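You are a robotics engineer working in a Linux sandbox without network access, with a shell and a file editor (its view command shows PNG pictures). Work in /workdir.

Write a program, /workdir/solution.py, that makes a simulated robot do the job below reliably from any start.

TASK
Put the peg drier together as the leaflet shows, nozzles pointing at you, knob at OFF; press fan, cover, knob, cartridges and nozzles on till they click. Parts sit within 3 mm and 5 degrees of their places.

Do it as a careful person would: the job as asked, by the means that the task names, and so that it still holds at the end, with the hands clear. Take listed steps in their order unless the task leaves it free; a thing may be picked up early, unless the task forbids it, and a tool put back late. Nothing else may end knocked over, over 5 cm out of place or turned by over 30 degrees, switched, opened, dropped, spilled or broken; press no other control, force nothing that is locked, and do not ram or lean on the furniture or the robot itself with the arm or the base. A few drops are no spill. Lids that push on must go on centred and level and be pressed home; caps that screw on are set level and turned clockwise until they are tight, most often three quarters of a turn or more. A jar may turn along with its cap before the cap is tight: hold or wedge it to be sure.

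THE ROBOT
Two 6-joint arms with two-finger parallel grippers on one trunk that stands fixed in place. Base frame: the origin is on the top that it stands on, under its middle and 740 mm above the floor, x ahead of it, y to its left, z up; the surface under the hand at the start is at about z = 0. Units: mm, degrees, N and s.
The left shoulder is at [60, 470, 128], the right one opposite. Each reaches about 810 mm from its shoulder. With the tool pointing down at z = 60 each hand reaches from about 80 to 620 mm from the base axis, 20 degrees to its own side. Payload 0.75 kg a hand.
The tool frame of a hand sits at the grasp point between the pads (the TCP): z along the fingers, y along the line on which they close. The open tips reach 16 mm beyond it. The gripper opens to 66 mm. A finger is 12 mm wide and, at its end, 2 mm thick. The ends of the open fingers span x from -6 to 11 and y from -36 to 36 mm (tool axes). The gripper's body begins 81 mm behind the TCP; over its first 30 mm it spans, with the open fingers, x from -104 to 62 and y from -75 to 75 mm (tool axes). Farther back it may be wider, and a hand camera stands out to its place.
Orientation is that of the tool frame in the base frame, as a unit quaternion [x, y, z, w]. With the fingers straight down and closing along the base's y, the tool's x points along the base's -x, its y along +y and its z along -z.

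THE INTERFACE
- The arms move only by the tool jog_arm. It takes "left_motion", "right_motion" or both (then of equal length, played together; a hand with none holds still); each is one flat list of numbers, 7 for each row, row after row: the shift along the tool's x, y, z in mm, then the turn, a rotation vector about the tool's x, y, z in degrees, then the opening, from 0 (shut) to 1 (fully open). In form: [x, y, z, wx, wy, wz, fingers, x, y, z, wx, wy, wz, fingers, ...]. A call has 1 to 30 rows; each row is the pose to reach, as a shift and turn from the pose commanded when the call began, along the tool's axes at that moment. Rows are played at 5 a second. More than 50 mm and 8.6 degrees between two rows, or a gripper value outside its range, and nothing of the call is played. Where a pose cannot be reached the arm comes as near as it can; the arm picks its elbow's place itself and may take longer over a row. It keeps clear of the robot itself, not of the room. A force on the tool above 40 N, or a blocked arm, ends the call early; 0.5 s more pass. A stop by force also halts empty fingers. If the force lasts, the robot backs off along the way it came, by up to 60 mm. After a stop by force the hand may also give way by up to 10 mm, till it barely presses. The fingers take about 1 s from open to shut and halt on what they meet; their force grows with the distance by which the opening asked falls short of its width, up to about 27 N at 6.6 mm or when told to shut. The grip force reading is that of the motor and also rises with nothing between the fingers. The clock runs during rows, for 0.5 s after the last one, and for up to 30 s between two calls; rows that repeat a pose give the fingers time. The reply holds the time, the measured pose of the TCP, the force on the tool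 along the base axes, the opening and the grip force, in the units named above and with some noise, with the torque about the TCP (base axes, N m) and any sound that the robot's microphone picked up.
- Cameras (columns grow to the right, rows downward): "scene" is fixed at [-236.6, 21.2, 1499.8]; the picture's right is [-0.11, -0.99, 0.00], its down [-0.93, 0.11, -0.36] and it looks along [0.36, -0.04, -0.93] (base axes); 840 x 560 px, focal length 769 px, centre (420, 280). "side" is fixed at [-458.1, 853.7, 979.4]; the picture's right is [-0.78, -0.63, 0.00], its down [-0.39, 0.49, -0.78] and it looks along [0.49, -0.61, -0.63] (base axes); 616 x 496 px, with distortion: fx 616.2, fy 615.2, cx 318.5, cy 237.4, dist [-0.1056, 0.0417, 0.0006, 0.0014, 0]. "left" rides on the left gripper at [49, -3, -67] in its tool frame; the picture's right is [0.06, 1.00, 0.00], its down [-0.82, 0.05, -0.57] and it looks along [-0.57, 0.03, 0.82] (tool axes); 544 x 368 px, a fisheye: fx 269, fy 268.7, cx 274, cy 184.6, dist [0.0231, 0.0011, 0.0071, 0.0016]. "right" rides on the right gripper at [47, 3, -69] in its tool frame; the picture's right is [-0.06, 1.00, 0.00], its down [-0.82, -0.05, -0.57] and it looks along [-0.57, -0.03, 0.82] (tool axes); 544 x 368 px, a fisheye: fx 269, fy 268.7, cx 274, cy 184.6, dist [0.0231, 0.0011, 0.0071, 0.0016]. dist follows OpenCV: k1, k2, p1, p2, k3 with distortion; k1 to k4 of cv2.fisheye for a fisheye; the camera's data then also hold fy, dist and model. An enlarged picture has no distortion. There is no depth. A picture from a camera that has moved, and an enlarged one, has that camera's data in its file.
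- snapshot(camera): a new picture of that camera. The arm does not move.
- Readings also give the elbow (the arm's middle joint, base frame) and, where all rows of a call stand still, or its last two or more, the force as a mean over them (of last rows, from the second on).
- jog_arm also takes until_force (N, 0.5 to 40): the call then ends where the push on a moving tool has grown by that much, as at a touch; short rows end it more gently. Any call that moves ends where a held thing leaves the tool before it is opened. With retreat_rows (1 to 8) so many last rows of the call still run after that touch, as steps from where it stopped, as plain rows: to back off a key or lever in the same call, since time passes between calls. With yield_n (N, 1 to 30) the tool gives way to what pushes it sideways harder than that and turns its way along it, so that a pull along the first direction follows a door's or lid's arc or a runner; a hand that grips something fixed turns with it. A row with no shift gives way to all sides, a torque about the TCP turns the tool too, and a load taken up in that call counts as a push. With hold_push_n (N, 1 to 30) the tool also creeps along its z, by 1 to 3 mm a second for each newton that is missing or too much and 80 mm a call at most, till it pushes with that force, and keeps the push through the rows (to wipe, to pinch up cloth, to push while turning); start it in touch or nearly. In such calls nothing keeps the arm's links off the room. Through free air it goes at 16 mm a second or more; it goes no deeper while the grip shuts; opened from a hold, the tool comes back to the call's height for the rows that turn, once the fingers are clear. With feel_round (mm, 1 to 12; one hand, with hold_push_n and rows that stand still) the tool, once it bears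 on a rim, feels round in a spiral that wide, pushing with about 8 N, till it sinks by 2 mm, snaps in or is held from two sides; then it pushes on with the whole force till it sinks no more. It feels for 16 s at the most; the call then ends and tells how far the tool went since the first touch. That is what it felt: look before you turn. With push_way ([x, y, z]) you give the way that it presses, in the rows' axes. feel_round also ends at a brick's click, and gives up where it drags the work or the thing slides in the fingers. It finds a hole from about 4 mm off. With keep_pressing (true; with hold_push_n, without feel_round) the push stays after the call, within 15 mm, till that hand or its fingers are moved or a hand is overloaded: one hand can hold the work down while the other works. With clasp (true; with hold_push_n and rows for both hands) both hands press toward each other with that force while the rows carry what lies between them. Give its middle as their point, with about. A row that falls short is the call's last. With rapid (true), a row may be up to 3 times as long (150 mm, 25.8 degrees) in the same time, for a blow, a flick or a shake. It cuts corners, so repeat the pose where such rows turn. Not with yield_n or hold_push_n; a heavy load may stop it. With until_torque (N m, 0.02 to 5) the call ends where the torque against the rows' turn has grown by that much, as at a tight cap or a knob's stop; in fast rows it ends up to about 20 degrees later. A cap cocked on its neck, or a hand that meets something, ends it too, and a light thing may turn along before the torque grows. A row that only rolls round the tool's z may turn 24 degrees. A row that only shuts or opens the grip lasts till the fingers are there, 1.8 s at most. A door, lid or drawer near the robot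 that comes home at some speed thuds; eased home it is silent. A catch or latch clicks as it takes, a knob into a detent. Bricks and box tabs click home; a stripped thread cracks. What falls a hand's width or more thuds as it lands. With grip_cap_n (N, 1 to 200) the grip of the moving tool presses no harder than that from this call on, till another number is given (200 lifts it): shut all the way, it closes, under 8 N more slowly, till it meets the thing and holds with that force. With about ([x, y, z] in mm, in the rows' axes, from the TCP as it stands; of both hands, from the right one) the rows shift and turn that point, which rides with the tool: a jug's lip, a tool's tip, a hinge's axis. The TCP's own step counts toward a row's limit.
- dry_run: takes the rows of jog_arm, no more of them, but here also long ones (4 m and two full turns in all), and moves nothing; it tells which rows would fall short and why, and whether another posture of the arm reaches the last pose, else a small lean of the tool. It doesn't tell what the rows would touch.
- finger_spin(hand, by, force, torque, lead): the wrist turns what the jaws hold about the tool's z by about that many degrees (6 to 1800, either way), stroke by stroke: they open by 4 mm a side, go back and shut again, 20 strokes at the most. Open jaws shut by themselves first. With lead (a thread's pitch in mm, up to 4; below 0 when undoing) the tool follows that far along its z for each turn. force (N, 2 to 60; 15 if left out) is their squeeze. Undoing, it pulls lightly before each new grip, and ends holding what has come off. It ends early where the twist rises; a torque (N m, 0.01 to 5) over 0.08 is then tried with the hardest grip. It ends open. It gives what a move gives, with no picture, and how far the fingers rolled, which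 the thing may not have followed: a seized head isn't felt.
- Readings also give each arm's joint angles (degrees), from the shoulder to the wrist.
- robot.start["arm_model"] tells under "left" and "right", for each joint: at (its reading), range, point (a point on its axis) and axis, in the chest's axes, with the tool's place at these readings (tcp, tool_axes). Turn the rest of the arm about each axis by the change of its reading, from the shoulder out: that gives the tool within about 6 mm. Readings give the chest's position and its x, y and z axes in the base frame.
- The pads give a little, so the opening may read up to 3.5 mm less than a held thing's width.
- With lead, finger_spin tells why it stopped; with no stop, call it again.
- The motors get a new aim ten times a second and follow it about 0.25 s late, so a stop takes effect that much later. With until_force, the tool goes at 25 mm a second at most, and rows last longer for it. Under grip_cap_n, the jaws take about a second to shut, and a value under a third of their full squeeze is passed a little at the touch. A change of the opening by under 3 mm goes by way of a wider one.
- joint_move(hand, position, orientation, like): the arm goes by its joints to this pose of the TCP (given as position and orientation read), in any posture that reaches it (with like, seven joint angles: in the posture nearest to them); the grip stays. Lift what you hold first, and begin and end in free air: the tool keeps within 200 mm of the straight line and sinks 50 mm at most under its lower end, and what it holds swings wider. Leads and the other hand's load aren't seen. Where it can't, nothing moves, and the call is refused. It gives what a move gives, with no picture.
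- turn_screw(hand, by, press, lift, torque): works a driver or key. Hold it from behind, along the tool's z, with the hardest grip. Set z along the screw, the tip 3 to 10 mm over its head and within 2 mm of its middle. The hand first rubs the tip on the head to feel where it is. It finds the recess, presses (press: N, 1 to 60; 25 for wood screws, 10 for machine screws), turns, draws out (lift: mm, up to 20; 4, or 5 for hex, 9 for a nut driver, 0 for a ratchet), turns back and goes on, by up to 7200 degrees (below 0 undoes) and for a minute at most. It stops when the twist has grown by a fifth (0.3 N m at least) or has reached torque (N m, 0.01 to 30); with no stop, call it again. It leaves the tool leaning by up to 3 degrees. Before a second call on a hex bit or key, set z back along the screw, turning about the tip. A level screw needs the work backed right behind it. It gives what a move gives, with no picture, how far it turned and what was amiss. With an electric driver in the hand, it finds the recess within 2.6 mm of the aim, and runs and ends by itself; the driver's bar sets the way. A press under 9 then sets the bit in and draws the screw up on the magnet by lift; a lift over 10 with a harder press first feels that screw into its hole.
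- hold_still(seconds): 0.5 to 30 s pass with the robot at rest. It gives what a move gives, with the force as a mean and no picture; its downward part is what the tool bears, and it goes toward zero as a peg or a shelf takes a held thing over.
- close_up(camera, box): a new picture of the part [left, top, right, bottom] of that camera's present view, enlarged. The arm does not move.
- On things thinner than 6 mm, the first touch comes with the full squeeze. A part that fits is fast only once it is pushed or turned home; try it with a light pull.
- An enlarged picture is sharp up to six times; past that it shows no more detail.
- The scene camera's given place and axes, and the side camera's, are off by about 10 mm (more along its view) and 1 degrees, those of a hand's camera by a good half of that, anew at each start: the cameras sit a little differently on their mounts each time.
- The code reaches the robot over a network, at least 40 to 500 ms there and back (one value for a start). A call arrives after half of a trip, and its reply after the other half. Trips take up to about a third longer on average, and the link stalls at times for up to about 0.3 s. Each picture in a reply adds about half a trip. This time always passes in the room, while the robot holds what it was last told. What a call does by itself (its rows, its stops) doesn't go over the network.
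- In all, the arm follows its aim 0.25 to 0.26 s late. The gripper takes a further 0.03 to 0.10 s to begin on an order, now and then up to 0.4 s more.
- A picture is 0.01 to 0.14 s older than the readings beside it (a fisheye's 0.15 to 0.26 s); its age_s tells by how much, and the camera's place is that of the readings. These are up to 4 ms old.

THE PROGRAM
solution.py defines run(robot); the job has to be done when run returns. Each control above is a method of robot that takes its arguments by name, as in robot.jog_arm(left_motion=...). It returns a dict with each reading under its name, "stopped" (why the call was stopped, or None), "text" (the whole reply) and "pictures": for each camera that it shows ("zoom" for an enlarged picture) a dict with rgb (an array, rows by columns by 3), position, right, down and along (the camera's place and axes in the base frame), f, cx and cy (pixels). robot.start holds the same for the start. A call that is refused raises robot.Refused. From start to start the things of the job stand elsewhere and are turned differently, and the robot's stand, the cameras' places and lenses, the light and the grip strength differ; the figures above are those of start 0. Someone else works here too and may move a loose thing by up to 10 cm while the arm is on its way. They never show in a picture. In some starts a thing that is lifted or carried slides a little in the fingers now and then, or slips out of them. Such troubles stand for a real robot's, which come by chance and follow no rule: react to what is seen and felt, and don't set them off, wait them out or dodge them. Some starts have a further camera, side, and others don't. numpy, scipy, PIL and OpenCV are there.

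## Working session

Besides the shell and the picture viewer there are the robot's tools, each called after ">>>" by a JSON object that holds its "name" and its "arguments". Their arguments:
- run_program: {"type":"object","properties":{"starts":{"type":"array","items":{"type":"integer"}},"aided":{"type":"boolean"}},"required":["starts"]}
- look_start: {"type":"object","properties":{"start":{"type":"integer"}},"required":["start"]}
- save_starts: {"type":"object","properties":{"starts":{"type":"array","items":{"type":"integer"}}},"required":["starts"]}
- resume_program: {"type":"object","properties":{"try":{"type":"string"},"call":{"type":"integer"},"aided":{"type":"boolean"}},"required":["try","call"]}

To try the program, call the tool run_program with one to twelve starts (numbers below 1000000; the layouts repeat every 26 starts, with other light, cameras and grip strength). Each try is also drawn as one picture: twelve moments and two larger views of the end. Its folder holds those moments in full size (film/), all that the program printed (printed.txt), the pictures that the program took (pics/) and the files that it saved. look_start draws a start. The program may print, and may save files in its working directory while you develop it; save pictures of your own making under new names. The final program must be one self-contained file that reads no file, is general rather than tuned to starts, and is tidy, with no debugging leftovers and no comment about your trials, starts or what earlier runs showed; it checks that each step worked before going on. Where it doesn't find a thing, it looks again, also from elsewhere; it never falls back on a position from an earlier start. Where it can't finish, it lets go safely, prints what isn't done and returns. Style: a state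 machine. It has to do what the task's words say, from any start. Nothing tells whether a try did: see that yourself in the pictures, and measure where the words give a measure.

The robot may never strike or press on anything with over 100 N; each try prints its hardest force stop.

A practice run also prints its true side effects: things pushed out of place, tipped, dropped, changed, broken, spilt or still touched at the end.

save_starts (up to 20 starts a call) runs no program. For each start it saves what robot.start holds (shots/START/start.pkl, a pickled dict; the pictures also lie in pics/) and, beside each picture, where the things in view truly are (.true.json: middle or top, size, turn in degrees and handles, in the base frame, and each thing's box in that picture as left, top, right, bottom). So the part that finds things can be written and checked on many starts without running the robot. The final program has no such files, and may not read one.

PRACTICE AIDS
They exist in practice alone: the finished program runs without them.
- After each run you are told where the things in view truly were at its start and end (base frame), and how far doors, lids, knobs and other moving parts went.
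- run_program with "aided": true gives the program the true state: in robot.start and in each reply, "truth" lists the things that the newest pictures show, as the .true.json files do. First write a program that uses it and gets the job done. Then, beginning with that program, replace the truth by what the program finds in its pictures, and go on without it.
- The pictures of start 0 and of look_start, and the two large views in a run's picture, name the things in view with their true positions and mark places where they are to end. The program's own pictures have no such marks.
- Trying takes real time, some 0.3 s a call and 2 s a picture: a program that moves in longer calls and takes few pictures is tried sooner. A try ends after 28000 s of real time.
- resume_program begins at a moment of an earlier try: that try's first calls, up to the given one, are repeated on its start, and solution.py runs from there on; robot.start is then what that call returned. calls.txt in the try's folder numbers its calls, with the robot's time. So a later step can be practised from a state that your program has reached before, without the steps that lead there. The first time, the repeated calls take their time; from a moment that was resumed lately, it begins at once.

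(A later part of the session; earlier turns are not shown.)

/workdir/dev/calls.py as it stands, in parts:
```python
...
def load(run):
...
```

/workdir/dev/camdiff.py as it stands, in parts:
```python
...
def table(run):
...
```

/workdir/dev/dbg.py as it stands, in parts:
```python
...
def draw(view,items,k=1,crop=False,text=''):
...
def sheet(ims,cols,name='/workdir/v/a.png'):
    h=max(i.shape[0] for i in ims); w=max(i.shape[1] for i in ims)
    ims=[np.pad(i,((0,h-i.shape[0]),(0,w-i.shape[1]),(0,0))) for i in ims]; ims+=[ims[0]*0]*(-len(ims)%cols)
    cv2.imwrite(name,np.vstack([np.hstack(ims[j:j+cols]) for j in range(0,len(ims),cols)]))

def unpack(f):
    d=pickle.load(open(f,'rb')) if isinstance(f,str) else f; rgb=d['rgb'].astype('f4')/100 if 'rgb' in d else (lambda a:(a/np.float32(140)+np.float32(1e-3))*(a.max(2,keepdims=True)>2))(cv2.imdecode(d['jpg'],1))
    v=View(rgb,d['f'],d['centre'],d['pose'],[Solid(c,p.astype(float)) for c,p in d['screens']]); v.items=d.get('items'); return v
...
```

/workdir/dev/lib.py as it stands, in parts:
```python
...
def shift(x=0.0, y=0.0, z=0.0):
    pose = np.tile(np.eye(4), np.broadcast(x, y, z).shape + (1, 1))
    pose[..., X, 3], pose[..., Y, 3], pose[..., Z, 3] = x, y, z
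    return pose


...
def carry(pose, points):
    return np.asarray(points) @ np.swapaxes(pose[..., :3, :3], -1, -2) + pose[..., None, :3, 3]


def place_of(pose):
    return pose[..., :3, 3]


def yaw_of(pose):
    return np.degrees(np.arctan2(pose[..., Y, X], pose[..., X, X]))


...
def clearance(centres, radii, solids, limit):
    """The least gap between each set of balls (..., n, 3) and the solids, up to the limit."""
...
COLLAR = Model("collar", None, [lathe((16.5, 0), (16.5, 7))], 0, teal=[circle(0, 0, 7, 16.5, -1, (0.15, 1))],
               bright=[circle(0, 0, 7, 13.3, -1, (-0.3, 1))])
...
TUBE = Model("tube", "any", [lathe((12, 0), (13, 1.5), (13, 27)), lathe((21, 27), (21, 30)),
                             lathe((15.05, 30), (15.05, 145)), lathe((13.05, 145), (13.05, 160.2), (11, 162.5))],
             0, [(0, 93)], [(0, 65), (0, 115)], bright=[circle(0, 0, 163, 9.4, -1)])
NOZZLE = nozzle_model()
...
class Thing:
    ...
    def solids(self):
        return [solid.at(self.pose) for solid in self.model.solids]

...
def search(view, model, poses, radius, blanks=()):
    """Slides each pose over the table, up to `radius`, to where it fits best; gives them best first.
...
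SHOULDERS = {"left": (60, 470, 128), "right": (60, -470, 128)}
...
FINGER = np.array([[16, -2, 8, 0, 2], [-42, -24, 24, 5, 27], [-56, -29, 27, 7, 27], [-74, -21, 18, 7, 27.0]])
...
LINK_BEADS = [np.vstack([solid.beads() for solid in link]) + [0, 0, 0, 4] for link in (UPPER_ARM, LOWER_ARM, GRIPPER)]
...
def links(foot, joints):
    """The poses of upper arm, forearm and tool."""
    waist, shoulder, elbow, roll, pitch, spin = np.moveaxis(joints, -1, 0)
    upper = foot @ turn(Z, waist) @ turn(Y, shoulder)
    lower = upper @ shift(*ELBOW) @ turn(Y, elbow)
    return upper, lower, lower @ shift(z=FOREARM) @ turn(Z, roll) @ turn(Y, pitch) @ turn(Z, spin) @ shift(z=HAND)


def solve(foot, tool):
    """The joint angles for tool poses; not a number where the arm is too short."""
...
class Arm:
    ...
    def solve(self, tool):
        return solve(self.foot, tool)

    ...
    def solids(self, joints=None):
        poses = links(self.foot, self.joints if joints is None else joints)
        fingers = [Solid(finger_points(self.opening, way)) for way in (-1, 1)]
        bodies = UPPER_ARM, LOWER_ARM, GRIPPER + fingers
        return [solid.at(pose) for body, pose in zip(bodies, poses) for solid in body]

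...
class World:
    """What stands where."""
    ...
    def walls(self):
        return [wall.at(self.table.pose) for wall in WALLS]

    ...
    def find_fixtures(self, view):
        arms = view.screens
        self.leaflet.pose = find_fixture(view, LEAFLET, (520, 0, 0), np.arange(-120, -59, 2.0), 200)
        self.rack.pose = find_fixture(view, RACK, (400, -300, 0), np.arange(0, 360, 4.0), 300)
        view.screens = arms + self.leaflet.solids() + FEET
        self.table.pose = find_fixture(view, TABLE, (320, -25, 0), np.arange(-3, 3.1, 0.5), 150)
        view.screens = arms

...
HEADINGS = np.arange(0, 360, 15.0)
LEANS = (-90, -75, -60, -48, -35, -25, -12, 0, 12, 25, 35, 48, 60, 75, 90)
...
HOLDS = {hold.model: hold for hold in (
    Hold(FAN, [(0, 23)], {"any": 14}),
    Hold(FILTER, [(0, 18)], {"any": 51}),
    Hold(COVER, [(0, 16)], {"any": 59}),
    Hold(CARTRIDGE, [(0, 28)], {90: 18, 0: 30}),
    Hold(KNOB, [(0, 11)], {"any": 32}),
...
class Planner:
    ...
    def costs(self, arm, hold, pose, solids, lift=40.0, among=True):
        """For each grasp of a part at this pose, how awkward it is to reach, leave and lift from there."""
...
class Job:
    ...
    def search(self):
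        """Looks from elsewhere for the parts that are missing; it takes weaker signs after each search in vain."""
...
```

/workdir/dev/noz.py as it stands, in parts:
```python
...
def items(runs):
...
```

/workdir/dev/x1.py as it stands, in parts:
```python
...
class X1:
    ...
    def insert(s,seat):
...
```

```bash
cd /workdir; export OMP_NUM_THREADS=1; sed -n 536,562p runs/026_start142/log.txt | cut -c1-170; awk '/^PLAN #1[45]/,/^PRESS #182/' runs/026_start178/log.txt | grep '==\|#16[5-9]\|#170' | cut -c1-150; python - <<'E'
import sys; sys.path.insert(0,'dev')
from calls import *
from dbg import *
rows=load('026_start142')
for r in rows:
    if 826<=r['n']<=846 and 'right_position' in r['reply'] and r['name']!='close_up': print(r['n'],r['name'],r['state'],r['reply']['right_joint angles'],r['reply']['right_elbow'],r['reply']['right_position'],r['reply']['right_ft_force'])
d=pickle.load(open('dev/worlds/12.pkl','rb')); print(place_of(d['fix'][0]),yaw_of(d['fix'][0]))
E
```

```text
      ease #806 miss [0.07 0.9  0.14] rot [-0.    0.11  0.2 ] h 38.1 off [0.07 0.9 ] F [2. 1. 4.]
      ease #807 miss [-0.06 -0.18 -0.47] rot [0.11 0.   0.27] h 33.5 off [-0.06 -0.18] F [2. 0. 4.]
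      touch(27) #807-816 [33.53 32.53 31.83 29.91 28.51 26.91 25.43 24.02 22.52 20.33] off [-0.06 -0.18] [ 1.01 -0.84] F [1. 1. 4.]
PRESS #816 t=1247
      press(5,) #826 miss [0.15 1.23 1.63] rot [-0.41 -0.43 -0.21] h -6.0 off [1.9  1.86] F [-2. -2.  2.]
      press(5,) #827 miss [0.02 1.05 3.09] rot [-0.33 -0.25 -0.23] h -6.4 off [1.47 1.56] F [-1. -1.  8.]
CHECK #827 t=1260
      press(3,) #828 miss [-0.09 -0.14 -0.31] rot [0.17 0.08 0.05] F [-0. -3.  3.]
   ! the right upper arm leant on something, up to 39 N | hardest press of base, trunk or arm so far: 37 N | stopped in row 16 (right hand): the arm was blocked (upper ar
  SETBACK stopped in row 16 (right hand): the arm was blocked (upper arm on something outside); the commanded pose is now the measured one #830
RECOVER #830 t=1267
   ! the right upper arm leant on something, up to 48 N | hardest press of base, trunk or arm so far: 48 N | stopped in row 7 (right hand): the arm was blocked (upper arm
  SETBACK stopped in row 7 (right hand): the arm was blocked (upper arm on something outside); the commanded pose is now the measured one #833
RECOVER #833 t=1271
   ! the right upper arm leant on something, up to 45 N | hardest press of base, trunk or arm so far: 48 N | stopped in row 7 (right hand): the arm was blocked (upper arm
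  SETBACK stopped in row 7 (right hand): the arm was blocked (upper arm on something outside); the commanded pose is now the measured one #836
RECOVER #836 t=1275
SURVEY #839 t=1280
    missing [] base [393.27 -35.13  62.  ] -92.2
SEARCH #845 t=1285
PLAN #845 t=1285
  == right tube [ 339. -153.  123.] tilt 0 lean -12 head 240.0 cost -1.5 seat [120. -50. -20.] cpu 0.8
APPROACH #845 t=1285
    fit 0848_sight_tube a=0.99 [-0.49  0.11  1.2   0.08 -0.16 -0.  ]
    fit 0848_sight_tube a=0.99 [ 1.45 -2.08  1.2   0.08 -0.17 -0.  ]
PICK #848 t=1299
      ease #850 miss [0.39 0.06 0.37] rot [-0.23 -0.06  0.36] F [2. 2. 5.]
  == left cover [389. 226.  12.] tilt 0 lean -12 head 240.0 cost -0.6 seat [ 0. 45.  0.] cpu 0.2
      ease #165 miss [-0.5  -0.37  2.65] rot [-0.07 -0.24  0.33] h 37.6 off [-0.5  -0.37] F [  9. -18.   3.]
      ease #166 miss [-0.17  0.4  -1.34] rot [ 0.09 -0.09 -0.15] h 28.7 off [-0.17  0.4 ] F [  9. -17.   2.]
      ease #167 miss [ 0.68 -0.23  2.57] rot [ 0.16 -0.41 -0.26] h 28.6 off [ 0.68 -0.23] F [ 10. -17.   2.]
      ease #168 miss [-0.5   0.25 -0.9 ] rot [ 0.36 -0.27 -0.31] h 23.1 off [-0.5   0.25] F [ 1. -2.  4.]
      ease #169 miss [ 0.1   1.1  -1.92] rot [ 0.2   0.36 -0.34] h 20.6 off [0.1 1.1] F [-8. 16. -3.]
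      ease #170 miss [ 2.68 -1.61  0.14] rot [-0.12 -0.24  0.01] h 21.6 off [ 2.68 -1.61] F [-3.  9. -2.]
      touch(19) #170-182 [21.64 21.84 21.74 19.94 19.33 19.13 17.84 17.33 16.64 15.65 14.74 14.34 11.14] off [ 2.68 -1.61] [ 3.01 -4.89] F [ 4. -9.  9
826 jog_arm press [63.9, -11.8, 0.0, 132.7, -104.4, 33.3, 118.8] [59.2, -473.3, 435.0] [336.6, -147.3, 216.9] [-1.7, -1.8, 2.3]
827 jog_arm press [63.8, -11.8, 0.0, 132.7, -104.3, 33.2, 118.7] [59.2, -473.3, 435.0] [336.6, -147.2, 216.5] [-1.3, -1.1, 7.5]
828 jog_arm check [63.8, -11.7, 0.0, 132.7, -104.3, 33.2, 118.7] [60.7, -473.8, 432.7] [336.7, -147.2, 216.2] [-0.5, -2.7, 2.7]
829 jog_arm check [63.8, -11.7, 0.0, 132.7, -104.2, 33.2, 118.8] [60.7, -473.8, 432.7] [336.7, -147.3, 216.1] [0.3, 0.8, -0.2]
830 jog_arm check [84.8, -32.3, 0.0, 141.1, -80.6, 53.2, 99.1] [49.1, -579.2, 411.1] [242.5, -206.8, 253.7] [-1.7, -1.4, -0.4]
831 joint_move recover [84.8, -32.3, 0.0, 141.0, -80.7, 53.1, 99.2] [49.1, -579.2, 411.1] [242.4, -206.3, 254.0] [-1.4, -3.8, -0.2]
832 joint_move recover [84.8, -32.3, 0.0, 141.0, -80.1, 53.1, 98.9] [49.1, -579.2, 411.1] [242.2, -206.5, 252.9] [-1.7, 2.3, -2.9]
833 jog_arm recover [84.8, -32.3, 0.0, 135.0, -73.2, 54.9, 88.0] [49.1, -579.2, 411.1] [241.8, -201.0, 276.6] [-1.4, 9.6, 2.0]
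834 joint_move recover [84.8, -32.3, 0.0, 135.5, -73.6, 55.1, 88.5] [49.1, -579.2, 411.1] [242.2, -202.9, 273.9] [1.4, -5.4, -4.9]
835 joint_move recover [84.8, -32.3, 0.0, 135.4, -73.4, 54.9, 88.4] [49.1, -579.2, 411.1] [241.7, -201.8, 273.9] [-2.1, -2.5, -4.4]
836 jog_arm recover [84.8, -32.3, 0.0, 128.1, -68.0, 57.6, 78.8] [49.1, -579.2, 411.1] [241.8, -196.8, 309.5] [0.2, 3.8, 4.6]
837 joint_move recover [84.8, -32.3, 0.0, 128.2, -68.0, 57.6, 78.8] [49.1, -579.2, 411.1] [241.8, -196.8, 309.1] [0.1, 3.3, 3.7]
838 joint_move recover [84.8, -32.3, 0.0, 128.2, -67.8, 57.5, 78.8] [49.1, -579.2, 411.1] [241.2, -196.8, 308.6] [-0.3, 1.0, -1.5]
839 jog_arm recover [84.9, -32.4, 0.0, 119.1, -62.5, 61.4, 69.0] [49.1, -579.2, 411.1] [240.8, -196.0, 354.7] [0.6, 3.3, -6.5]
840 jog_arm survey [-0.3, -12.0, 0.0, 39.0, 0.9, 29.7, 0.1] [53.4, -470.9, 433.3] [358.4, -469.8, 810.9] [-4.6, 1.2, -15.2]
841 joint_move survey [-0.3, -11.6, 0.0, 38.0, 0.6, 29.9, 0.1] [55.7, -467.0, 433.3] [356.8, -470.4, 813.6] [-4.6, -2.1, -18.5]
846 jog_arm approach [42.4, 4.4, 0.0, 69.2, 7.5, 97.9, -42.6] [119.5, -415.9, 421.9] [337.0, -181.6, 311.1] [1.0, -0.1, 4.4]
[347.67 -47.83   0.  ] 0.16523746455880017
```

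```bash
cd /workdir; export OMP_NUM_THREADS=1; grep -n '== right tube' runs/026_start142/log.txt | cut -c1-140;  sed -n 518,532p runs/026_start142/log.txt | cut -c1-170; python - <<'E'
import sys; sys.path.insert(0,'dev')
from calls import *
from dbg import *
import glob
rows=load('026_start142')
f=sorted(glob.glob('runs/026_start142/fits/*_survey.pkl'))[0]; v=unpack(f); w=World(); w.base.pose=v.items[-1][1]; w.find_fixtures(v); print(place_of(w.table.pose),yaw_of(w.table.pose))
for r in rows:
    if r['n'] in (829,830):
        off,mount,foot=r['arms']['right']['cal']; rep=r['reply']; P=shift(*rep['right_position']); P[:3,:3]=Rotation.from_quat(rep['right_orientation']).as_matrix()
        q=solve(shift(*SHOULDERS['right']),P)+off; T=links(foot,q)[2]
        qs=[q]+[solve(foot,T@shift(z=-d)) for d in (60,100,143)]*(r['n']==829)
        for q in qs: print(r['n'],q,[clearance(carry(links(foot,q)[0],LINK_BEADS[0][:,:3])[None],LINK_BEADS[0][:,3],w.walls(),100)])
print(LINK_BEADS[0])
E
grep -l 'leant on' runs/02[2-6]_start*/texts.txt; grep -h 'leant on\|hardest press' runs/02[2-6]_start*/texts.txt | cut -c1-200 | sort | uniq -c | sort -rn | head
```

```text
398:  == right tube [ 208. -326.   81.] tilt 0 lean -12 head 105.0 cost -2.6 seat [120.  50. -20.] cpu 1.8
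443:  == right tube [ 290. -585.   81.] tilt 0 lean -35 head 270.0 cost -0.2 seat [-120.  -50.  -20.] cpu 1.6
471:  == right tube [ 101. -317.   81.] tilt 0 lean -25 head 180.0 cost -2.0 seat [120. -50. -20.] cpu 0.6
557:  == right tube [ 339. -153.  123.] tilt 0 lean -12 head 240.0 cost -1.5 seat [120. -50. -20.] cpu 0.8
ENTER #777 t=1204
      ease #778 miss [-0.23  1.2   1.27] rot [-0.34  0.02  0.03] h 44.3 off [-0.23  1.2 ] F [-1.  2.  4.]
    fit 0780_fit_held_tube a=0.93 [ 0.01 -0.07  0.   -0.02 -0.17  0.11]
      ease #781 miss [ 0.82 -0.75 -1.38] rot [ 0.01  0.11 -0.08] h 36.6 off [ 0.82 -0.75] F [0. 0. 4.]
      ease #782 miss [ 1.05 -0.81  0.41] rot [ 0.19  0.18 -0.03] h 34.4 off [ 1.05 -0.81] F [ 2. -0.  5.]
      ease #783 miss [-0.16 -0.55 -0.21] rot [ 0.18 -0.01  0.08] h 31.8 off [-0.16 -0.55] F [2. 1. 4.]
      ease #784 miss [-0.58  1.34 -0.09] rot [-0.16 -0.13  0.16] h 30.4 off [-0.58  1.34] F [-0.  1.  4.]
      ease #785 miss [-0.51  0.84 -1.38] rot [-0.11  0.1  -0.11] h 28.1 off [-0.51  0.84] F [-1. -1.  2.]
      touch(27) #785-791 [28.12 27.71 26.21 25.11 23.81 22.11 20.92] off [-0.51  0.84] [-0.25  0.28] F [1. 1. 5.]
PRESS #791 t=1218
      press(5,) #796 miss [1.25 1.03 3.12] rot [-0.25 -0.4  -0.19] h 9.6 off [1.69 2.14] F [2. 2. 6.]
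      press(10,) #797 miss [0.56 0.75 3.41] rot [-0.31 -0.35 -0.02] h 9.6 off [1.28 1.96] F [ 1.  3. 11.]
LINE_UP #798 t=1228
    peek [ 0. -0.  0.] shown 0.00 q3 124
    fit 0801_fit_held_tube a=0.87 [ 0.04  0.06  0.24  0.02  0.17 -0.11]
[346.46 -47.03   0.  ] -0.10326296314928678
829 [  63.28  -12.02  132.84 -103.59   32.92  117.71] [array([85.39])]
829 [ 72.01 -23.05 138.32 -90.68  39.91 106.81] [array([31.31])]
829 [ 80.09 -29.97 140.56 -83.07  47.61 100.66] [array([-3.37])]
829 [ 91.46 -36.27 141.57 -77.08  59.18  96.53] [array([-32.11])]
830 [ 84.34 -32.63 141.15 -79.66  53.14  97.8 ] [array([-16.25])]
[[  0.     0.   155.    35.25]
 [  0.     0.   188.75  35.25]
 [  0.     0.   222.5   35.25]
 [  0.     0.   256.25  35.25]
 [  0.     0.   290.    35.25]]
runs/026_start142/texts.txt
      1 time_s: 1767.5 | hardest press of base, trunk or arm so far: 48 N | stops so far: 3
      1 time_s: 1761.5 | hardest press of base, trunk or arm so far: 48 N | stops so far: 3
      1 time_s: 1760.1 | hardest press of base, trunk or arm so far: 48 N | stops so far: 3
      1 time_s: 1757.1 | hardest press of base, trunk or arm so far: 48 N | stops so far: 3
      1 time_s: 1755.8 | hardest press of base, trunk or arm so far: 48 N | stops so far: 3
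      1 time_s: 1754.8 | heard: snap | hardest press of base, trunk or arm so far: 48 N | stops so far: 3
      1 time_s: 1753.8 | hardest press of base, trunk or arm so far: 48 N | stops so far: 3
      1 time_s: 1752.7 | hardest press of base, trunk or arm so far: 48 N | stops so far: 3
      1 time_s: 1751.5 | hardest press of base, trunk or arm so far: 48 N | stops so far: 3
      1 time_s: 1749.8 | hardest press of base, trunk or arm so far: 48 N | stops so far: 3
```

```bash
cd /workdir; export OMP_NUM_THREADS=1; cat > dev/ent.py <<'E'
import glob,re,sys,numpy as np
rows=[]
for d in sorted(sum((glob.glob(f'/workdir/runs/{r}_start*') for r in sys.argv[1:]),[])):
    L=open(d+'/log.txt').read().split('\n'); part=None; first=False
    for i,l in enumerate(L):
        m=re.match(r'  == (\w+) (\w+)',l)
        if m: part=m[2]; k=0
        m=re.search(r'peek .* q3 (\d+)',l)
        if m: q3=int(m[1])
        if l[:1].isalpha(): st=l.split()[0]
        m=re.match(r'\s+touch\(\S+\) #(\d+)-\d+ \[.*?\] off \[(.*?)\] \[(.*?)\]',l)
        if m and st=='ENTER':
            o=np.hypot(*map(float,m[2].split())); ok=L[i+1].startswith('PRESS')
            nxt=[x.split()[0] for x in L[i+1:i+40] if x[:1].isalpha()][:3]
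            rows.append((d[14:],m[1],part,q3,k,o,ok,nxt)); k+=1
for part in ('fan','filter','cover','cartridge','knob','tray','tube','nozzle'):
    r=[x for x in rows if x[2]==part and x[4]==0]; s=part.ljust(10)
    for lo,hi in((0,.5),(.5,1),(1,1.5),(1.5,2),(2,9)):
        q=[x for x in r if lo<=x[5]<hi]; s+=f' {lo}-{hi}: {sum(x[6] for x in q)}/{len(q)}'
    print(s,' tries/part',round(len([x for x in rows if x[2]==part])/len(r),2))
for lo,hi in((0,42),(42,50),(50,60),(60,80),(80,110),(110,200)):
    q=[x for x in rows if lo<=x[3]<hi and x[4]==0]; print(lo,hi,len(q),'off rms',np.sqrt(np.mean([x[5]**2 for x in q])).round(2),'ok',np.mean([x[6] for x in q]).round(2))
print('entered but no CHECK/PLAN'); 
for x in rows:
    if x[6] and x[7][1:3] not in(['CHECK','PLAN'],['CHECK','CORRECT']): print('  ',*x[:5],round(x[5],1),x[7])
E
python dev/ent.py 022 023 024 026
```

```text
Traceback (most recent call last):
  File "/workdir/dev/ent.py", line 15, in <module>
    rows.append((d[14:],m[1],part,q3,k,o,ok,nxt)); k+=1
                                  ^^
NameError: name 'q3' is not defined
```

```bash
cd /workdir; awk '/^PLAN #9[0-9][0-9]/,/^PLAN #11[0-9][0-9]/' runs/026_start147/log.txt | grep -v 'ease' | cut -c1-175 | tail -62 | head -56; echo; grep -n 'check_nozzle\|^CORRECT\|== .* nozzle' runs/026_start147/log.txt | cut -c1-150 | tail -24
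```

```text
765:    fit 1255_check_nozzle a=0.99 [ 0.93  1.28  2.17 -0.34 -0.22 -0.53]
766:    fit 1255_check_nozzle a=0.25 [-0.84  1.63 -0.25  3.4   0.62  5.99]
768:  == right nozzle [ 367. -402.   51.] tilt 0 lean 0 head 300.0 cost -0.5 seat [120. -50. 125.] cpu 0.6
798:    fit 1299_check_nozzle a=0.94 [-0.01 -0.02 -0.47 -2.16 -0.78  4.8 ]
799:    fit 1299_check_nozzle a=0.48 [ 0.13  3.87 -0.06  4.4  -2.82  3.52]
800:CORRECT #1299 t=1664
809:    fit 1313_check_nozzle a=0.97 [ 0.18 -0.21 -0.05 -1.52 -0.08  5.85]
810:    fit 1313_check_nozzle a=0.48 [-0.48  2.66 -0.29  1.9  -1.89  5.06]
811:CORRECT #1313 t=1681
820:    fit 1326_check_nozzle a=0.94 [ 0.13 -0.18 -0.14 -1.64 -0.17  5.84]
821:    fit 1326_check_nozzle a=0.48 [-0.43  2.17 -0.36  0.72 -1.98  5.18]
823:  == right nozzle [ 363. -457.   43.] tilt 0 lean 0 head 240.0 cost 2.5 table [125.  15.   0.] cpu 1.7
841:  == left nozzle [131.  29.  44.] tilt 0 lean -12 head 75.0 cost -2.3 seat [-120.   50.  125.] cpu 0.6
868:    fit 1400_check_nozzle a=0.86 [-0.37 -1.04  1.94 -1.94  2.3  -3.68]
869:    fit 1400_check_nozzle a=0.29 [ 1.5   3.62 -0.15  5.01 -1.02 -4.7 ]
870:CORRECT #1400 t=1803
880:    fit 1414_check_nozzle a=0.84 [-0.49 -0.77  1.3  -0.21  0.71 -0.98]
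881:    fit 1414_check_nozzle a=0.20 [-0.03  2.83  0.54  5.4   0.31 -4.11]
883:  == right nozzle [ 290. -318.   16.] tilt 90 lean -60 head 210.0 cost 9.1 table [125. -60.   0.] cpu 1.3
893:  == right nozzle [ 291. -318.   15.] tilt 90 lean -60 head 210.0 cost 10.7 table [125. -60.   0.] cpu 1.4
911:  == left nozzle [120. -50.  44.] tilt 0 lean 0 head 270.0 cost -1.8 seat [-120.  -50.  125.] cpu 0.7
937:    fit 1495_check_nozzle a=0.98 [ 0.05  0.2   0.52  0.27 -1.06  0.02]
938:    fit 1495_check_nozzle a=0.45 [-0.24  3.15 -0.09  1.9  -3.16 -0.22]
940:  == left nozzle [242. 149. 230.] tilt 1 lean 0 head 270.0 cost -1.8 seat [-120.  -50.  125.] cpu 0.0
```

```bash
cd /workdir; export OMP_NUM_THREADS=1; sed -i "s/part=None; first=False/part=None; q3=0/" dev/ent.py; python dev/ent.py 023 024 026; sed -n 768,821p runs/026_start147/log.txt | cut -c1-165
```

```text
fan        0-0.5: 11/18 0.5-1: 4/7 1-1.5: 0/5 1.5-2: 0/2 2-9: 1/2  tries/part 2.85
filter     0-0.5: 10/16 0.5-1: 4/9 1-1.5: 3/6 1.5-2: 1/3 2-9: 0/1  tries/part 2.14
cover      0-0.5: 11/16 0.5-1: 5/6 1-1.5: 2/6 1.5-2: 0/3 2-9: 1/4  tries/part 1.66
cartridge  0-0.5: 30/36 0.5-1: 8/17 1-1.5: 4/8 1.5-2: 2/7 2-9: 0/1  tries/part 1.91
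knob       0-0.5: 14/17 0.5-1: 5/12 1-1.5: 1/2 1.5-2: 1/3 2-9: 0/0  tries/part 1.97
tray       0-0.5: 32/48 0.5-1: 13/17 1-1.5: 1/11 1.5-2: 1/3 2-9: 0/2  tries/part 2.57
tube       0-0.5: 46/59 0.5-1: 28/40 1-1.5: 12/19 1.5-2: 1/3 2-9: 5/6  tries/part 1.62
nozzle     0-0.5: 70/71 0.5-1: 32/33 1-1.5: 8/8 1.5-2: 4/4 2-9: 0/0  tries/part 1.02
0 42 9 off rms 1.3 ok 0.78
42 50 26 off rms 0.84 ok 0.54
50 60 113 off rms 0.97 ok 0.64
60 80 224 off rms 0.82 ok 0.75
80 110 140 off rms 0.73 ok 0.69
110 200 19 off rms 0.92 ok 0.63
entered but no CHECK/PLAN
   023_start55 524 tray 100 2 0.1 ['PRESS', 'CHECK', 'RECOVER']
   023_start57 411 tray 116 0 0.1 ['PRESS', 'CHECK', 'RECOVER']
   023_start58 425 tray 96 0 0.4 ['PRESS', 'CHECK', 'RECOVER']
   023_start58 476 tray 84 0 0.3 ['PRESS', 'CHECK', 'RECOVER']
   023_start59 159 filter 56 1 0.3 ['PRESS', 'CHECK', 'RECOVER']
   023_start71 525 tray 102 2 1.0 ['PRESS', 'CHECK', 'RECOVER']
   024_start140 534 tray 105 0 0.3 ['PRESS', 'CHECK', 'RECOVER']
   026_start142 760 tube 100 2 0.9 ['PRESS', 'LINE_UP', 'ENTER']
   026_start142 785 tube 124 3 1.0 ['PRESS', 'LINE_UP', 'ENTER']
   026_start142 807 tube 124 4 0.2 ['PRESS', 'CHECK', 'RECOVER']
   026_start178 170 cover 39 0 3.1 ['PRESS', 'CHECK', 'RECOVER']
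  == right nozzle [ 367. -402.   51.] tilt 0 lean 0 head 300.0 cost -0.5 seat [120. -50. 125.] cpu 0.6
APPROACH #1255 t=1605
    fit 1258_sight_nozzle a=0.91 [ 0.54  0.18  0.7   0.13  0.52 -2.62]
    fit 1258_sight_nozzle a=0.91 [-0.5  -0.67  0.67  0.16  0.51 -2.67]
PICK #1258 t=1613
      ease #1260 miss [-1.18  0.12  0.17] rot [-0.04 -0.07  0.04] F [1. 0. 4.]
      ease #1261 miss [ 0.36  0.51 -1.04] rot [-0.16  0.01  0.15] F [3. 1. 4.]
      ease #1262 miss [1.38 0.37 0.1 ] rot [-0.07 -0.07  0.17] F [1. 1. 4.]
      ease #1263 miss [ 0.49  0.35 -0.04] rot [-0.   -0.16  0.01] F [2. 1. 4.]
    opening 32.4
LINE_UP #1265 t=1622
    peek [-32.68  12.54  -0.  ] shown 1.00 q3 64
    fit 1270_fit_held_nozzle a=0.82 [-1.75 -0.19  0.94  0.2   0.31 -1.35]
    fit 1272_measure_seat_tube a=0.98 [ 0.42  0.85  0.38 -0.1   0.09 -0.  ]
ENTER #1273 t=1640
      ease #1274 miss [-0.3   0.12 -3.06] rot [-0.15 -0.35  0.03] h 30.9 off [-0.3   0.12] F [-1. -1.  1.]
      ease #1275 miss [ 0.79 -0.43  0.73] rot [-0.05 -0.33  0.02] h 29.7 off [ 0.79 -0.43] F [ 7. 13.  6.]
      ease #1276 miss [ 1.32 -0.06  1.14] rot [ 0.12 -0.05 -0.02] h 26.1 off [ 1.32 -0.06] F [ 8. 14.  6.]
      ease #1277 miss [ 0.52  0.21 -0.06] rot [ 0.23 -0.02 -0.16] h 22.9 off [0.52 0.21] F [ 8. 14.  5.]
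      ease #1278 miss [-0.37 -0.56  0.17] rot [-0.01  0.05  0.41] h 21.7 off [-0.37 -0.56] F [ 7. 14.  5.]
      ease #1279 miss [0.14 0.59 0.88] rot [ 0.15  0.32 -0.08] h 21.4 off [0.14 0.59] F [ 7. 13.  5.]
      touch(18) #1279-1286 [21.38 20.28 19.38 18.28 16.38 15.48 13.89 11.99] off [0.14 0.59] [0.23 0.08] F [ 7. 14.  7.]
PRESS #1286 t=1651
      press(5,) #1291 miss [-0.85 -1.51  2.18] rot [ 0.25  0.35 -0.34] h 4.0 off [-0.9  -1.34] F [-3. -7.  3.]
      press(5,) #1292 miss [-0.55 -0.77  3.51] rot [ 0.14  0.33 -0.34] h 4.0 off [-0.88 -1.4 ] F [-1. -0.  9.]
      press(10,) #1293 miss [-0.48 -0.48  3.39] rot [ 0.25  0.35 -0.34] h 3.9 off [-0.8  -1.14] F [ 1.  3. 11.]
   ! heard: snap
      press(15,) #1294 miss [-0.74 -1.05 -0.09] rot [ 0.05  0.19 -0.37] h 0.3 off [-1.02 -1.58] F [ 4.  7. 13.]
CHECK #1294 t=1658
      press(3,) #1295 miss [-0.08 -0.26  0.01] rot [-0.11 -0.03  0.  ] F [0. 1. 6.]
    fit 1299_check_nozzle a=0.94 [-0.01 -0.02 -0.47 -2.16 -0.78  4.8 ]
    fit 1299_check_nozzle a=0.48 [ 0.13  3.87 -0.06  4.4  -2.82  3.52]
CORRECT #1299 t=1664
      ease #1303 miss [ 0.25 -1.28  0.22] rot [ 0.01 -0.03 -0.06] F [ 9. 14.  6.]
      ease #1304 miss [-0.26 -0.49  0.63] rot [ 0.09  0.12 -0.1 ] F [ 7. 14.  6.]
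      ease #1305 miss [-0.06  0.29  1.22] rot [-0.01 -0.01 -0.1 ] F [ 9. 13.  6.]
      ease #1306 miss [-0.23  0.92  0.02] rot [-0.01 -0.01 -0.18] F [ 7. 14.  4.]
      press(5,) #1308 miss [ 0.36 -1.09 -0.16] rot [-0.12 -0.67 -0.64] F [ 5.  8. 13.]
PRESS #1308 t=1676
CHECK #1308 t=1676
      press(3,) #1309 miss [-0.03  0.03  0.02] rot [-0.02  0.12  0.25] F [ 0. -1.  6.]
    fit 1313_check_nozzle a=0.97 [ 0.18 -0.21 -0.05 -1.52 -0.08  5.85]
    fit 1313_check_nozzle a=0.48 [-0.48  2.66 -0.29  1.9  -1.89  5.06]
CORRECT #1313 t=1681
      ease #1316 miss [1.23 1.32 0.16] rot [ 0.15  0.12 -0.13] F [ 8. 14.  6.]
      ease #1317 miss [0.17 0.34 0.67] rot [ 0.26  0.16 -0.06] F [ 8. 14.  6.]
      ease #1318 miss [-0.67 -0.8  -1.33] rot [-0.02 -0.15 -0.08] F [ 8. 13.  6.]
      ease #1319 miss [-0.81 -0.16 -0.31] rot [-0.04 -0.03  0.25] F [ 9. 14.  5.]
      press(5,) #1321 miss [-0.84 -0.65  0.19] rot [ 0.03 -0.36 -0.73] F [1. 1. 7.]
PRESS #1321 t=1691
CHECK #1321 t=1691
      press(3,) #1322 miss [-0.34 -0.59 -0.01] rot [-0.08 -0.14  0.  ] F [-4. -6.  1.]
    fit 1326_check_nozzle a=0.94 [ 0.13 -0.18 -0.14 -1.64 -0.17  5.84]
    fit 1326_check_nozzle a=0.48 [-0.43  2.17 -0.36  0.72 -1.98  5.18]
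```

```bash
cd /workdir; export OMP_NUM_THREADS=1; cat > dev/noz2.py <<'E'
import glob,re,sys; sys.path.insert(0,'/workdir/dev')
from lib import *
h=HOLDS[NOZZLE]
def dense(opening):
    zs=np.arange(0,-75,-3.); sec=np.array([np.interp(-zs,-FINGER[:,0],c) for c in FINGER.T]).T
    return np.array([(x,w*(opening/2+y0),z) for z,x0,x1,y0,y1 in sec for x in np.linspace(x0,x1,9) for w in(-1,1)])
P=dense(32.5); G=clearance(carry(h.grasps,P),np.zeros(len(P)),NOZZLE.solids[1:],10)
np.set_printoptions(linewidth=220,precision=0,suppress=True)
print('     ',HEADINGS[12:])
for i,l in enumerate(LEANS): print(str(l).rjust(4),np.where(np.isfinite(h.costs[i]),G[i],99)[12:].round(1).tolist())
rows=[]
for d in sorted(sum((glob.glob(f'/workdir/runs/{r}_start*') for r in sys.argv[1:]),[])):
    L=open(d+'/log.txt').read().split('\n'); cur=None
    for i,l in enumerate(L):
        m=re.match(r'  == (\w+) nozzle .* lean (\S+) head (\S+) .* seat',l)
        if m: cur=(float(m[2]),float(m[3])); k=0
        m=re.match(r'\s+fit (\d+)_check_nozzle a=(\S+) \[(.*)\]',l)
        if m and cur and float(m[2])>.7:
            rows.append((*cur,k,float(m[3].split()[5]),G[LEANS.index(cur[0]),int(cur[1]//15)])); k+=1
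R=np.array(rows); F=R[R[:,2]==0]
for key in sorted({(r[0],r[1]) for r in F},key=lambda k:G[LEANS.index(k[0]),int(k[1]//15)]):
    s=F[(F[:,0]==key[0])&(F[:,1]==key[1])]; print((int(key[0]),int(key[1])),'gap',s[0,4].round(1),s[:,3].round(1).tolist())
E
python dev/noz2.py 023 024 026
```

```text
      [180. 195. 210. 225. 240. 255. 270. 285. 300. 315. 330. 345.]
 -90 [4.1, 4.1, 4.3, 4.0, 4.1, 4.2, 4.3, 4.3, 4.2, 4.1, 4.3, 4.1]
 -75 [3.0, 3.1, 3.2, 3.4, 3.5, 3.7, 3.7, 3.6, 3.4, 3.3, 3.1, 3.0]
 -60 [1.6, 1.7, 2.0, 2.2, 2.4, 2.5, 2.7, 2.6, 2.4, 2.2, 2.0, 1.8]
 -48 [-0.3, 0.6, 1.2, 1.5, 1.8, 2.0, 2.1, 1.9, 1.7, 1.4, 1.2, 0.7]
 -35 [99.0, 99.0, -0.9, 0.6, 1.3, 1.8, 2.0, 1.8, 1.4, 0.6, -0.9, 99.0]
 -25 [99.0, 99.0, 99.0, -1.3, 0.9, 1.8, 2.0, 1.8, 0.8, -1.4, 99.0, 99.0]
 -12 [99.0, 99.0, 99.0, 99.0, -1.2, 1.9, 2.0, 1.9, -1.2, 99.0, 99.0, 99.0]
   0 [99.0, 99.0, 99.0, 99.0, -3.9, 1.9, 2.0, 1.9, -3.9, 99.0, 99.0, 99.0]
  12 [99.0, 99.0, 99.0, 99.0, 99.0, 1.9, 2.0, 1.9, 99.0, 99.0, 99.0, 99.0]
  25 [99.0, 99.0, 99.0, 99.0, 99.0, 1.8, 2.0, 1.9, 99.0, 99.0, 99.0, 99.0]
  35 [99.0, 99.0, 99.0, 99.0, 99.0, 1.8, 1.9, 1.8, 99.0, 99.0, 99.0, 99.0]
  48 [-1.6, 99.0, 99.0, 99.0, 99.0, 99.0, 99.0, 99.0, 99.0, 99.0, 99.0, 99.0]
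  60 [0.0, -0.2, -0.2, 99.0, 99.0, 99.0, 99.0, 99.0, 99.0, 99.0, -0.2, -0.2]
  75 [1.5, 1.3, 1.4, 1.6, 99.0, 2.3, 2.7, 2.3, 99.0, 1.5, 1.3, 1.2]
  90 [3.6, 3.4, 3.4, 3.4, 3.6, 3.9, 4.1, 3.9, 3.7, 3.5, 3.4, 3.4]
(0, 240) gap -3.9 [-2.8]
(0, 300) gap -3.9 [3.6, 4.8]
(-25, 225) gap -1.3 [-0.3]
(-12, 300) gap -1.2 [-0.3]
(-25, 240) gap 0.9 [-1.6]
(-48, 105) gap 1.7 [0.8]
(-35, 75) gap 1.8 [0.3, 0.3, 0.7, -4.1, 0.2]
(-25, 75) gap 1.8 [0.7, 0.4, -0.2, -0.2, -0.7, -0.7, 0.7, 2.4, 0.8, -0.8, 0.1, 0.7, 0.7, 0.4, 1.0, -0.6]
(-12, 75) gap 1.8 [-1.2, -0.8, 0.4, 0.8, -0.6, 0.5, 0.2, -1.3, 0.4, 0.4, 1.0, -1.4, -1.2, -0.1, 0.0, -0.9, -0.8, -0.2, -0.2, 0.2, 0.3, -3.7, -0.0, 0.1, 2.6, -0.2, -0.4, -1.5, 0.6, -0.5, 0.9, 0.0, -0.3, -0.4, 1.2]
(-25, 105) gap 1.8 [-2.3, 0.3, -0.7]
(-12, 105) gap 1.8 [0.5, -1.5, 0.2, -1.8, -0.7, -0.2, 2.8, 0.6, 0.1, -0.0, -0.3, 0.2, 0.4, -0.8, -0.0, 1.8, -1.0, -0.0, -1.1, -0.5, -0.5, 0.6, 0.5, -0.5, -0.1, 0.8, 0.5]
(12, 255) gap 1.9 [0.2, -0.2]
(0, 255) gap 1.9 [-0.0]
(-12, 255) gap 1.9 [-0.9]
(0, 285) gap 1.9 [-0.5]
(12, 285) gap 1.9 [-0.1, -0.8]
(-25, 90) gap 1.9 [2.7, -4.2, 0.2, 0.5, 0.1]
(-12, 90) gap 2.0 [-0.2, -0.3, -0.5, -1.0, -0.7, 0.1, -0.8]
(12, 270) gap 2.0 [-0.3]
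(0, 270) gap 2.0 [0.1, 0.1, 0.0]
```

```bash
cd /workdir; grep -n -A8 'def carry' src/a_geometry.py; grep -B45 'does not go home' runs/026_start147/log.txt | grep -v ' ease' | cut -c1-170; echo ---154; awk '/^PLAN #1[0-9][0-9] /,/^PLAN #2[4-9]/' runs/026_start154/log.txt | grep -v ' ease' | cut -c1-170 | head -60
```

```text
68:def carry(pose, points):
69-    return np.asarray(points) @ np.swapaxes(pose[..., :3, :3], -1, -2) + pose[..., None, :3, 3]
70-
71-
72-def place_of(pose):
73-    return pose[..., :3, 3]
74-
75-
76-def yaw_of(pose):
      touch(27) #1007-1015 [31.87 31.97 32.07 32.32 31.82 31.24 29.34 28.89 28.95] off [0.87 0.31] [1.46 5.57] F [ 4. 11. 10.]
LINE_UP #1016 t=1307
    peek [-74.08 -11.73  -0.  ] shown 0.83 q3 67
    fit 1019_fit_held_tube a=0.96 [-0.05 -0.06  0.14 -0.02  0.23 -0.04]
    fit 1021_measure_seat_collar a=0.67 [-1.73  1.34  0.13  0.    0.01  0.  ]
ENTER #1022 t=1314
    fit 1025_fit_held_tube a=0.98 [-0.01  0.04 -0.08 -0.08  0.28  0.1 ]
      touch(27) #1027-1036 [33.4  33.39 32.01 30.72 30.51 28.91 28.41 27.13 27.04 27.04] off [1.06 0.48] [-0.43 -0.62] F [ 2. 11.  1.]
    fit 1039_fit_held_tube a=0.99 [-0.03 -0.01 -0.05 -0.01  0.03  0.03]
      touch(27) #1041-1047 [35.3  30.58 29.86 28.8  28.29 28.09 28.12] off [0.91 0.23] [0.05 1.35] F [0. 3. 7.]
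    fit 1050_fit_held_tube a=0.99 [-0.08 -0.01 -0.12 -0.03  0.66  0.02]
      touch(27) #1055-1058 [29.06 29.06 29.41 29.41] off [ 1.47 -0.37] [1.88 1.28] F [-1. -0.  2.]
    fit 1061_fit_held_tube a=0.99 [ 0.07  0.01  0.11 -0.01 -0.01  0.03]
      touch(27) #1063-1073 [34.91 33.98 33.81 30.81 29.61 28.61 28.83 29.25 27.85 27.79 27.82] off [ 0.87 -0.3 ] [0.27 0.15] F [ 5. 13.  3.]
    fit 1076_fit_held_tube a=0.97 [ 0.02 -0.   -0.   -0.01  0.08  0.04]
      touch(27) #1079-1084 [33.44 33.33 31.77 29.44 28.99 28.94] off [ 1.73 -0.77] [2.68 1.67] F [1. 4. 7.]
    fit 1087_fit_held_tube a=0.98 [-0.09 -0.   -0.11 -0.01  0.06  0.04]
      touch(27) #1092-1095 [29.24 29.24 29.49 29.27] off [ 1.54 -0.62] [2.33 1.54] F [2. 6. 5.]
LINE_UP #1096 t=1378
  SETBACK the tube does not go home #1096
---154
PLAN #120 t=205
  == right tube [ 397. -510.   81.] tilt 0 lean -12 head 45.0 cost 1.2 table [ 395. -510.    0.] cpu 0.7
TURN_BASE #120 t=205
    fit 0124_measure_base_base a=0.98 [ 0.02 -0.68 -0.01 -0.06  0.07  0.01]
    fit 0134_measure_base_base a=0.96 [-0.15  0.44 -0.19 -0.03  0.1   0.21]
   ! stopped in row 3 (right hand): the held thing left the tool; the commanded pose is now the measured one
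  SETBACK stopped in row 3 (right hand): the held thing left the tool; the commanded pose is now the measured one #145
RECOVER #145 t=246
SURVEY #151 t=254
    missing [] base [328.12  75.5   62.  ] -6.2
SEARCH #166 t=269
PLAN #166 t=269
  == right tube [ 397. -510.   81.] tilt 0 lean -12 head 45.0 cost 1.2 table [ 395. -510.    0.] cpu 0.8
TURN_BASE #166 t=269
    fit 0169_measure_base_base a=0.90 [-1.01  2.51  0.01  0.06 -0.01 -1.09]
    fit 0178_measure_base_base a=0.92 [0.26 1.49 0.03 0.1  0.13 0.25]
  SETBACK the fingers are not on the collars #196
RECOVER #196 t=319
SURVEY #202 t=327
    missing [] base [320.03  80.34  62.  ] -43.8
SEARCH #216 t=340
PLAN #216 t=340
  == right tube [ 397. -510.   81.] tilt 0 lean -12 head 45.0 cost 1.2 table [ 395. -510.    0.] cpu 0.7
TURN_BASE #216 t=340
    fit 0219_measure_base_base a=0.06 [ 0.81 -1.33  0.01  0.01  0.    0.11]
    fit 0219_measure_base_base a=0.14 [-16.4   -1.15  -0.05   0.05  -0.03  -0.21]
  SETBACK the base is not where it was #219
RECOVER #219 t=356
SURVEY #221 t=358
    missing [] base [257.82  49.85  62.  ] -42.5
SEARCH #233 t=364
PLAN #233 t=364
  == right cartridge [ 261. -132.   20.] tilt 0 lean 0 head 0.0 cost 1.9 table [ 560. -510.    0.] cpu 0.9
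APPROACH #233 t=364
    fit 0236_sight_cartridge a=0.98 [ 0.42  1.39 -1.58  0.43 -0.1   2.59]
    fit 0236_sight_cartridge a=0.98 [-0.06  0.72 -1.58  0.43 -0.1   2.59]
PICK #236 t=380
    opening 28.9
SET_DOWN #243 t=389
    fit 0246_fit_held_cartridge a=0.98 [-0.89 -0.2   0.    0.01  0.28 -0.43]
      touch(0) #248-255 [ 5.2   3.5   1.4  -0.   -1.   -1.9  -2.09 -2.1 ] off [0.16 2.06] [0.65 1.62] F [ 0.  0. 10.]
      press(3,) #256 miss [0.22 0.1  0.01] rot [-0.02 -0.16  0.  ] F [ 6. -0.  8.]
    fit 0260_sight_cartridge a=0.98 [ 0.17 -0.3  -2.03 -0.07  0.03  0.45]
    fit 0260_sight_cartridge a=0.98 [ 0.43  0.49 -2.03 -0.07  0.03  0.45]
PLAN #260 t=409
```

```bash
cd /workdir; grep -B95 'does not go home' runs/026_start147/log.txt | grep -v ' ease' | cut -c1-170 | head -24; grep -A75 'does not go home' runs/026_start147/log.txt | grep -v ' ease' | cut -c1-170 | head -50; ls runs/026_start147/fits/{09[5-9],10[0-2],11[0-9]}*collar.jpg
```

```text
    fit 0925_fit_held_tube a=0.98 [-0.1  -0.01 -0.12 -0.07  0.47  0.04]
      touch(27) #927-934 [33.9  33.63 31.85 31.05 29.54 27.84 27.67 27.89] off [-0.37  0.97] [-0.19  1.18] F [ 5. 17.  3.]
    fit 0937_fit_held_tube a=0.96 [ 0.07  0.01  0.1  -0.02  0.02  0.03]
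      touch(27) #942-945 [27.47 26.82 26.78 27.23] off [-1.07 -3.12] [-1.69 -2.99] F [ 6. 17.  3.]
LINE_UP #946 t=1246
    peek [-74.08 -11.73  -0.  ] shown 1.00 q3 65
    fit 0949_fit_held_tube a=0.97 [ 0.05 -0.02  0.16 -0.01 -0.3  -0.07]
    fit 0951_measure_seat_collar a=0.71 [-1.37  1.19  0.12  0.    0.01  0.  ]
ENTER #952 t=1253
    fit 0955_fit_held_tube a=0.98 [-0.07  0.01 -0.17 -0.09  0.27  0.08]
      touch(27) #957-965 [34.69 35.15 35.35 34.87 31.35 31.77 27.92 28.12 28.57] off [-1.12 -0.26] [-0.69  0.45] F [ 4. 12.  2.]
    fit 0968_fit_held_tube a=0.97 [ 0.04  0.    0.05 -0.02 -0.03  0.03]
      touch(27) #973-977 [30.38 28.97 29.   29.02 28.97] off [2.45 1.37] [3.04 4.14] F [ 4. 12.  9.]
    fit 0980_fit_held_tube a=0.97 [-0.04 -0.01 -0.02 -0.02  0.25  0.01]
      touch(27) #984-989 [31.22 29.99 27.47 26.72 26.95 26.55] off [1.06 0.56] [-0.2  -0.49] F [ 7. 19.  3.]
    fit 0992_fit_held_tube a=0.98 [ 0.02  0.01  0.01 -0.02 -0.03  0.03]
      touch(27) #997-1001 [28.89 28.61 26.5  26.52 26.49] off [ 1.19 -0.32] [-0.19  1.81] F [3. 9. 8.]
    fit 1004_fit_held_tube a=0.97 [-0.04 -0.01 -0.03 -0.05  1.56  0.03]
      touch(27) #1007-1015 [31.87 31.97 32.07 32.32 31.82 31.24 29.34 28.89 28.95] off [0.87 0.31] [1.46 5.57] F [ 4. 11. 10.]
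LINE_UP #1016 t=1307
    peek [-74.08 -11.73  -0.  ] shown 0.83 q3 67
    fit 1019_fit_held_tube a=0.96 [-0.05 -0.06  0.14 -0.02  0.23 -0.04]
    fit 1021_measure_seat_collar a=0.67 [-1.73  1.34  0.13  0.    0.01  0.  ]
ENTER #1022 t=1314
  SETBACK the tube does not go home #1096
RECOVER #1096 t=1378
SURVEY #1098 t=1379
    missing [] base [301.89  27.83  62.  ] -90.3
SEARCH #1110 t=1388
PLAN #1110 t=1388
  == right tube [ 344. -534.   81.] tilt 0 lean -35 head 285.0 cost 1.1 table [ 590. -405.    0.] cpu 2.0
SET_DOWN #1110 t=1388
    fit 1114_fit_held_tube a=0.94 [ 0.17  0.08  0.01  0.01 -0.22 -0.01]
      touch(0) #1116-1121 [ 5.33  2.73  1.11 -0.48 -0.55 -0.43] off [ 0.11 -0.09] [ 1.77 -0.92] F [2. 2. 8.]
      press(3,) #1122 miss [ 0.35 -0.17 -0.05] rot [-0.03 -0.25 -0.11] F [5. 2. 8.]
    fit 1126_sight_tube a=0.90 [ 1.03 -0.88 -1.39  0.35  0.42 -0.  ]
PLAN #1126 t=1416
  == right tube [ 593. -407.   80.] tilt 1 lean -25 head 0.0 cost 1.7 table [125.  60.   0.] cpu 3.1
APPROACH #1126 t=1416
    fit 1129_sight_tube a=0.97 [ 0.11  1.42 -0.17 -0.44 -0.21  0.  ]
    fit 1129_sight_tube a=0.97 [ 0.11  1.42 -0.17 -0.44 -0.21  0.  ]
PICK #1129 t=1424
    opening 28.6
SET_DOWN #1136 t=1435
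    fit 1139_fit_held_tube a=0.93 [-0.34 -0.11 -1.32 -0.11  0.03  0.22]
      touch(0) #1141-1143 [2.29 2.08 1.71] off [-0.58 -0.66] [-0.5  0.7] F [2. 2. 7.]
      press(3,) #1144 miss [-0.09 -0.19 -0.12] rot [-0.12  0.05 -0.07] F [-1. -2.  5.]
    fit 1148_sight_tube a=0.90 [-0.28 -0.14 -0.29 -0.22 -0.06  0.  ]
    fit 1148_sight_tube a=0.90 [-0.28 -0.14 -0.29 -0.22 -0.06  0.  ]
PLAN #1148 t=1454
  == left tube [124.  61.  81.] tilt 0 lean -12 head 135.0 cost -2.7 seat [-120.  -50.  -20.] cpu 0.6
APPROACH #1149 t=1462
    fit 1152_sight_tube a=0.84 [ 0.77 -1.2   0.59  0.08  0.07  0.  ]
    fit 1152_sight_tube a=0.84 [ 0.77 -1.2   0.59  0.08  0.07  0.  ]
PICK #1152 t=1469
    opening 28.5
LINE_UP #1159 t=1479
    peek [38.86 31.47 -0.  ] shown 1.00 q3 98
    fit 1162_fit_held_tube a=1.00 [ 0.06 -0.1  -0.59 -0.32  0.07  0.13]
    fit 1164_measure_seat_collar a=0.69 [-0.06 -0.26 -0.06 -0.   -0.   -0.  ]
ENTER #1165 t=1487
      touch(27) #1169-1178 [33.34 30.85 29.75 29.44 27.15 26.65 25.17 23.57 22.68 21.49] off [0.32 0.12] [ 0.25 -0.22] F [ 2. -5.  4.]
PRESS #1178 t=1498
      press(5,) #1187 miss [ 0.13 -0.41  3.42] rot [-0.1  -0.99  0.08] h 0.9 off [ 1.07 -1.62] F [-5.  6.  8.]
CHECK #1187 t=1506
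      press(3,) #1188 miss [-0.1  0.2  0. ] rot [-0. -0. -0.] F [ 4. -7. 11.]
    fit 1192_check_tube a=1.00 [-0.01  0.11  1.01  0.16  0.11 -0.81]
    fit 1192_check_tube a=0.47 [ 1.32 -0.78  0.78 -0.31 -0.59 -0.2 ]
PLAN #1192 t=1514
  == right nozzle [ 376. -173.   43.] tilt 0 lean -25 head 300.0 cost 2.5 table [ 170. -240.    0.] cpu 1.6
APPROACH #1194 t=1522
    fit 1197_sight_nozzle a=0.96 [-0.95 -0.97  1.05  0.24 -0.54  0.07]
    fit 1197_sight_nozzle a=0.96 [-0.95 -0.97  1.05  0.24 -0.54  0.07]
PICK #1197 t=1528
runs/026_start147/fits/0951_measure_seat_collar.jpg
runs/026_start147/fits/1021_measure_seat_collar.jpg
runs/026_start147/fits/1164_measure_seat_collar.jpg
```

```bash
cd /workdir; export OMP_NUM_THREADS=1; python - <<'E'
import sys,glob; sys.path.insert(0,'dev')
from dbg import *
ims=[]
for f in ['0951_measure_seat_collar','1021_measure_seat_collar','1164_measure_seat_collar','1019_fit_held_tube']:
    v=unpack(f'runs/026_start147/fits/{f}.pkl'); M={'collar':COLLAR,'tube':TUBE}
    ims.append(draw(v,[(M[k],p) for k,p in v.items],crop=400,text=f))
sheet(ims,4)
E
grep -B125 'does not go home' runs/026_start147/log.txt | grep -v ' ease' | cut -c1-170 | head -14
```

```text
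      press(3,) #877 miss [ 0.  -0.1  0. ] rot [ 0.  0. -0.] F [ 4.  8. 11.]
    fit 0881_check_tube a=0.97 [ 0.33  0.29  1.18  0.2  -0.23 -0.38]
    fit 0881_check_tube a=0.47 [-1.95 -0.43  0.06  0.04  1.62  0.71]
PLAN #881 t=1172
  == right tube [ 344. -534.   81.] tilt 0 lean -35 head 285.0 cost 1.2 seat [-120.  -50.  -20.] cpu 0.5
APPROACH #881 t=1172
    fit 0884_sight_tube a=0.78 [-0.2  -0.66 -0.46  0.11  0.39 -0.  ]
PICK #884 t=1179
    opening 28.0
LINE_UP #891 t=1189
    peek [-74.08 -11.73   0.  ] shown 1.00 q3 63
    fit 0895_fit_held_tube a=0.98 [-0.61 -0.24  0.83  0.08  0.34 -0.29]
    fit 0897_measure_seat_collar a=0.71 [-1.29  1.35  0.14  0.    0.01  0.  ]
ENTER #898 t=1204
```

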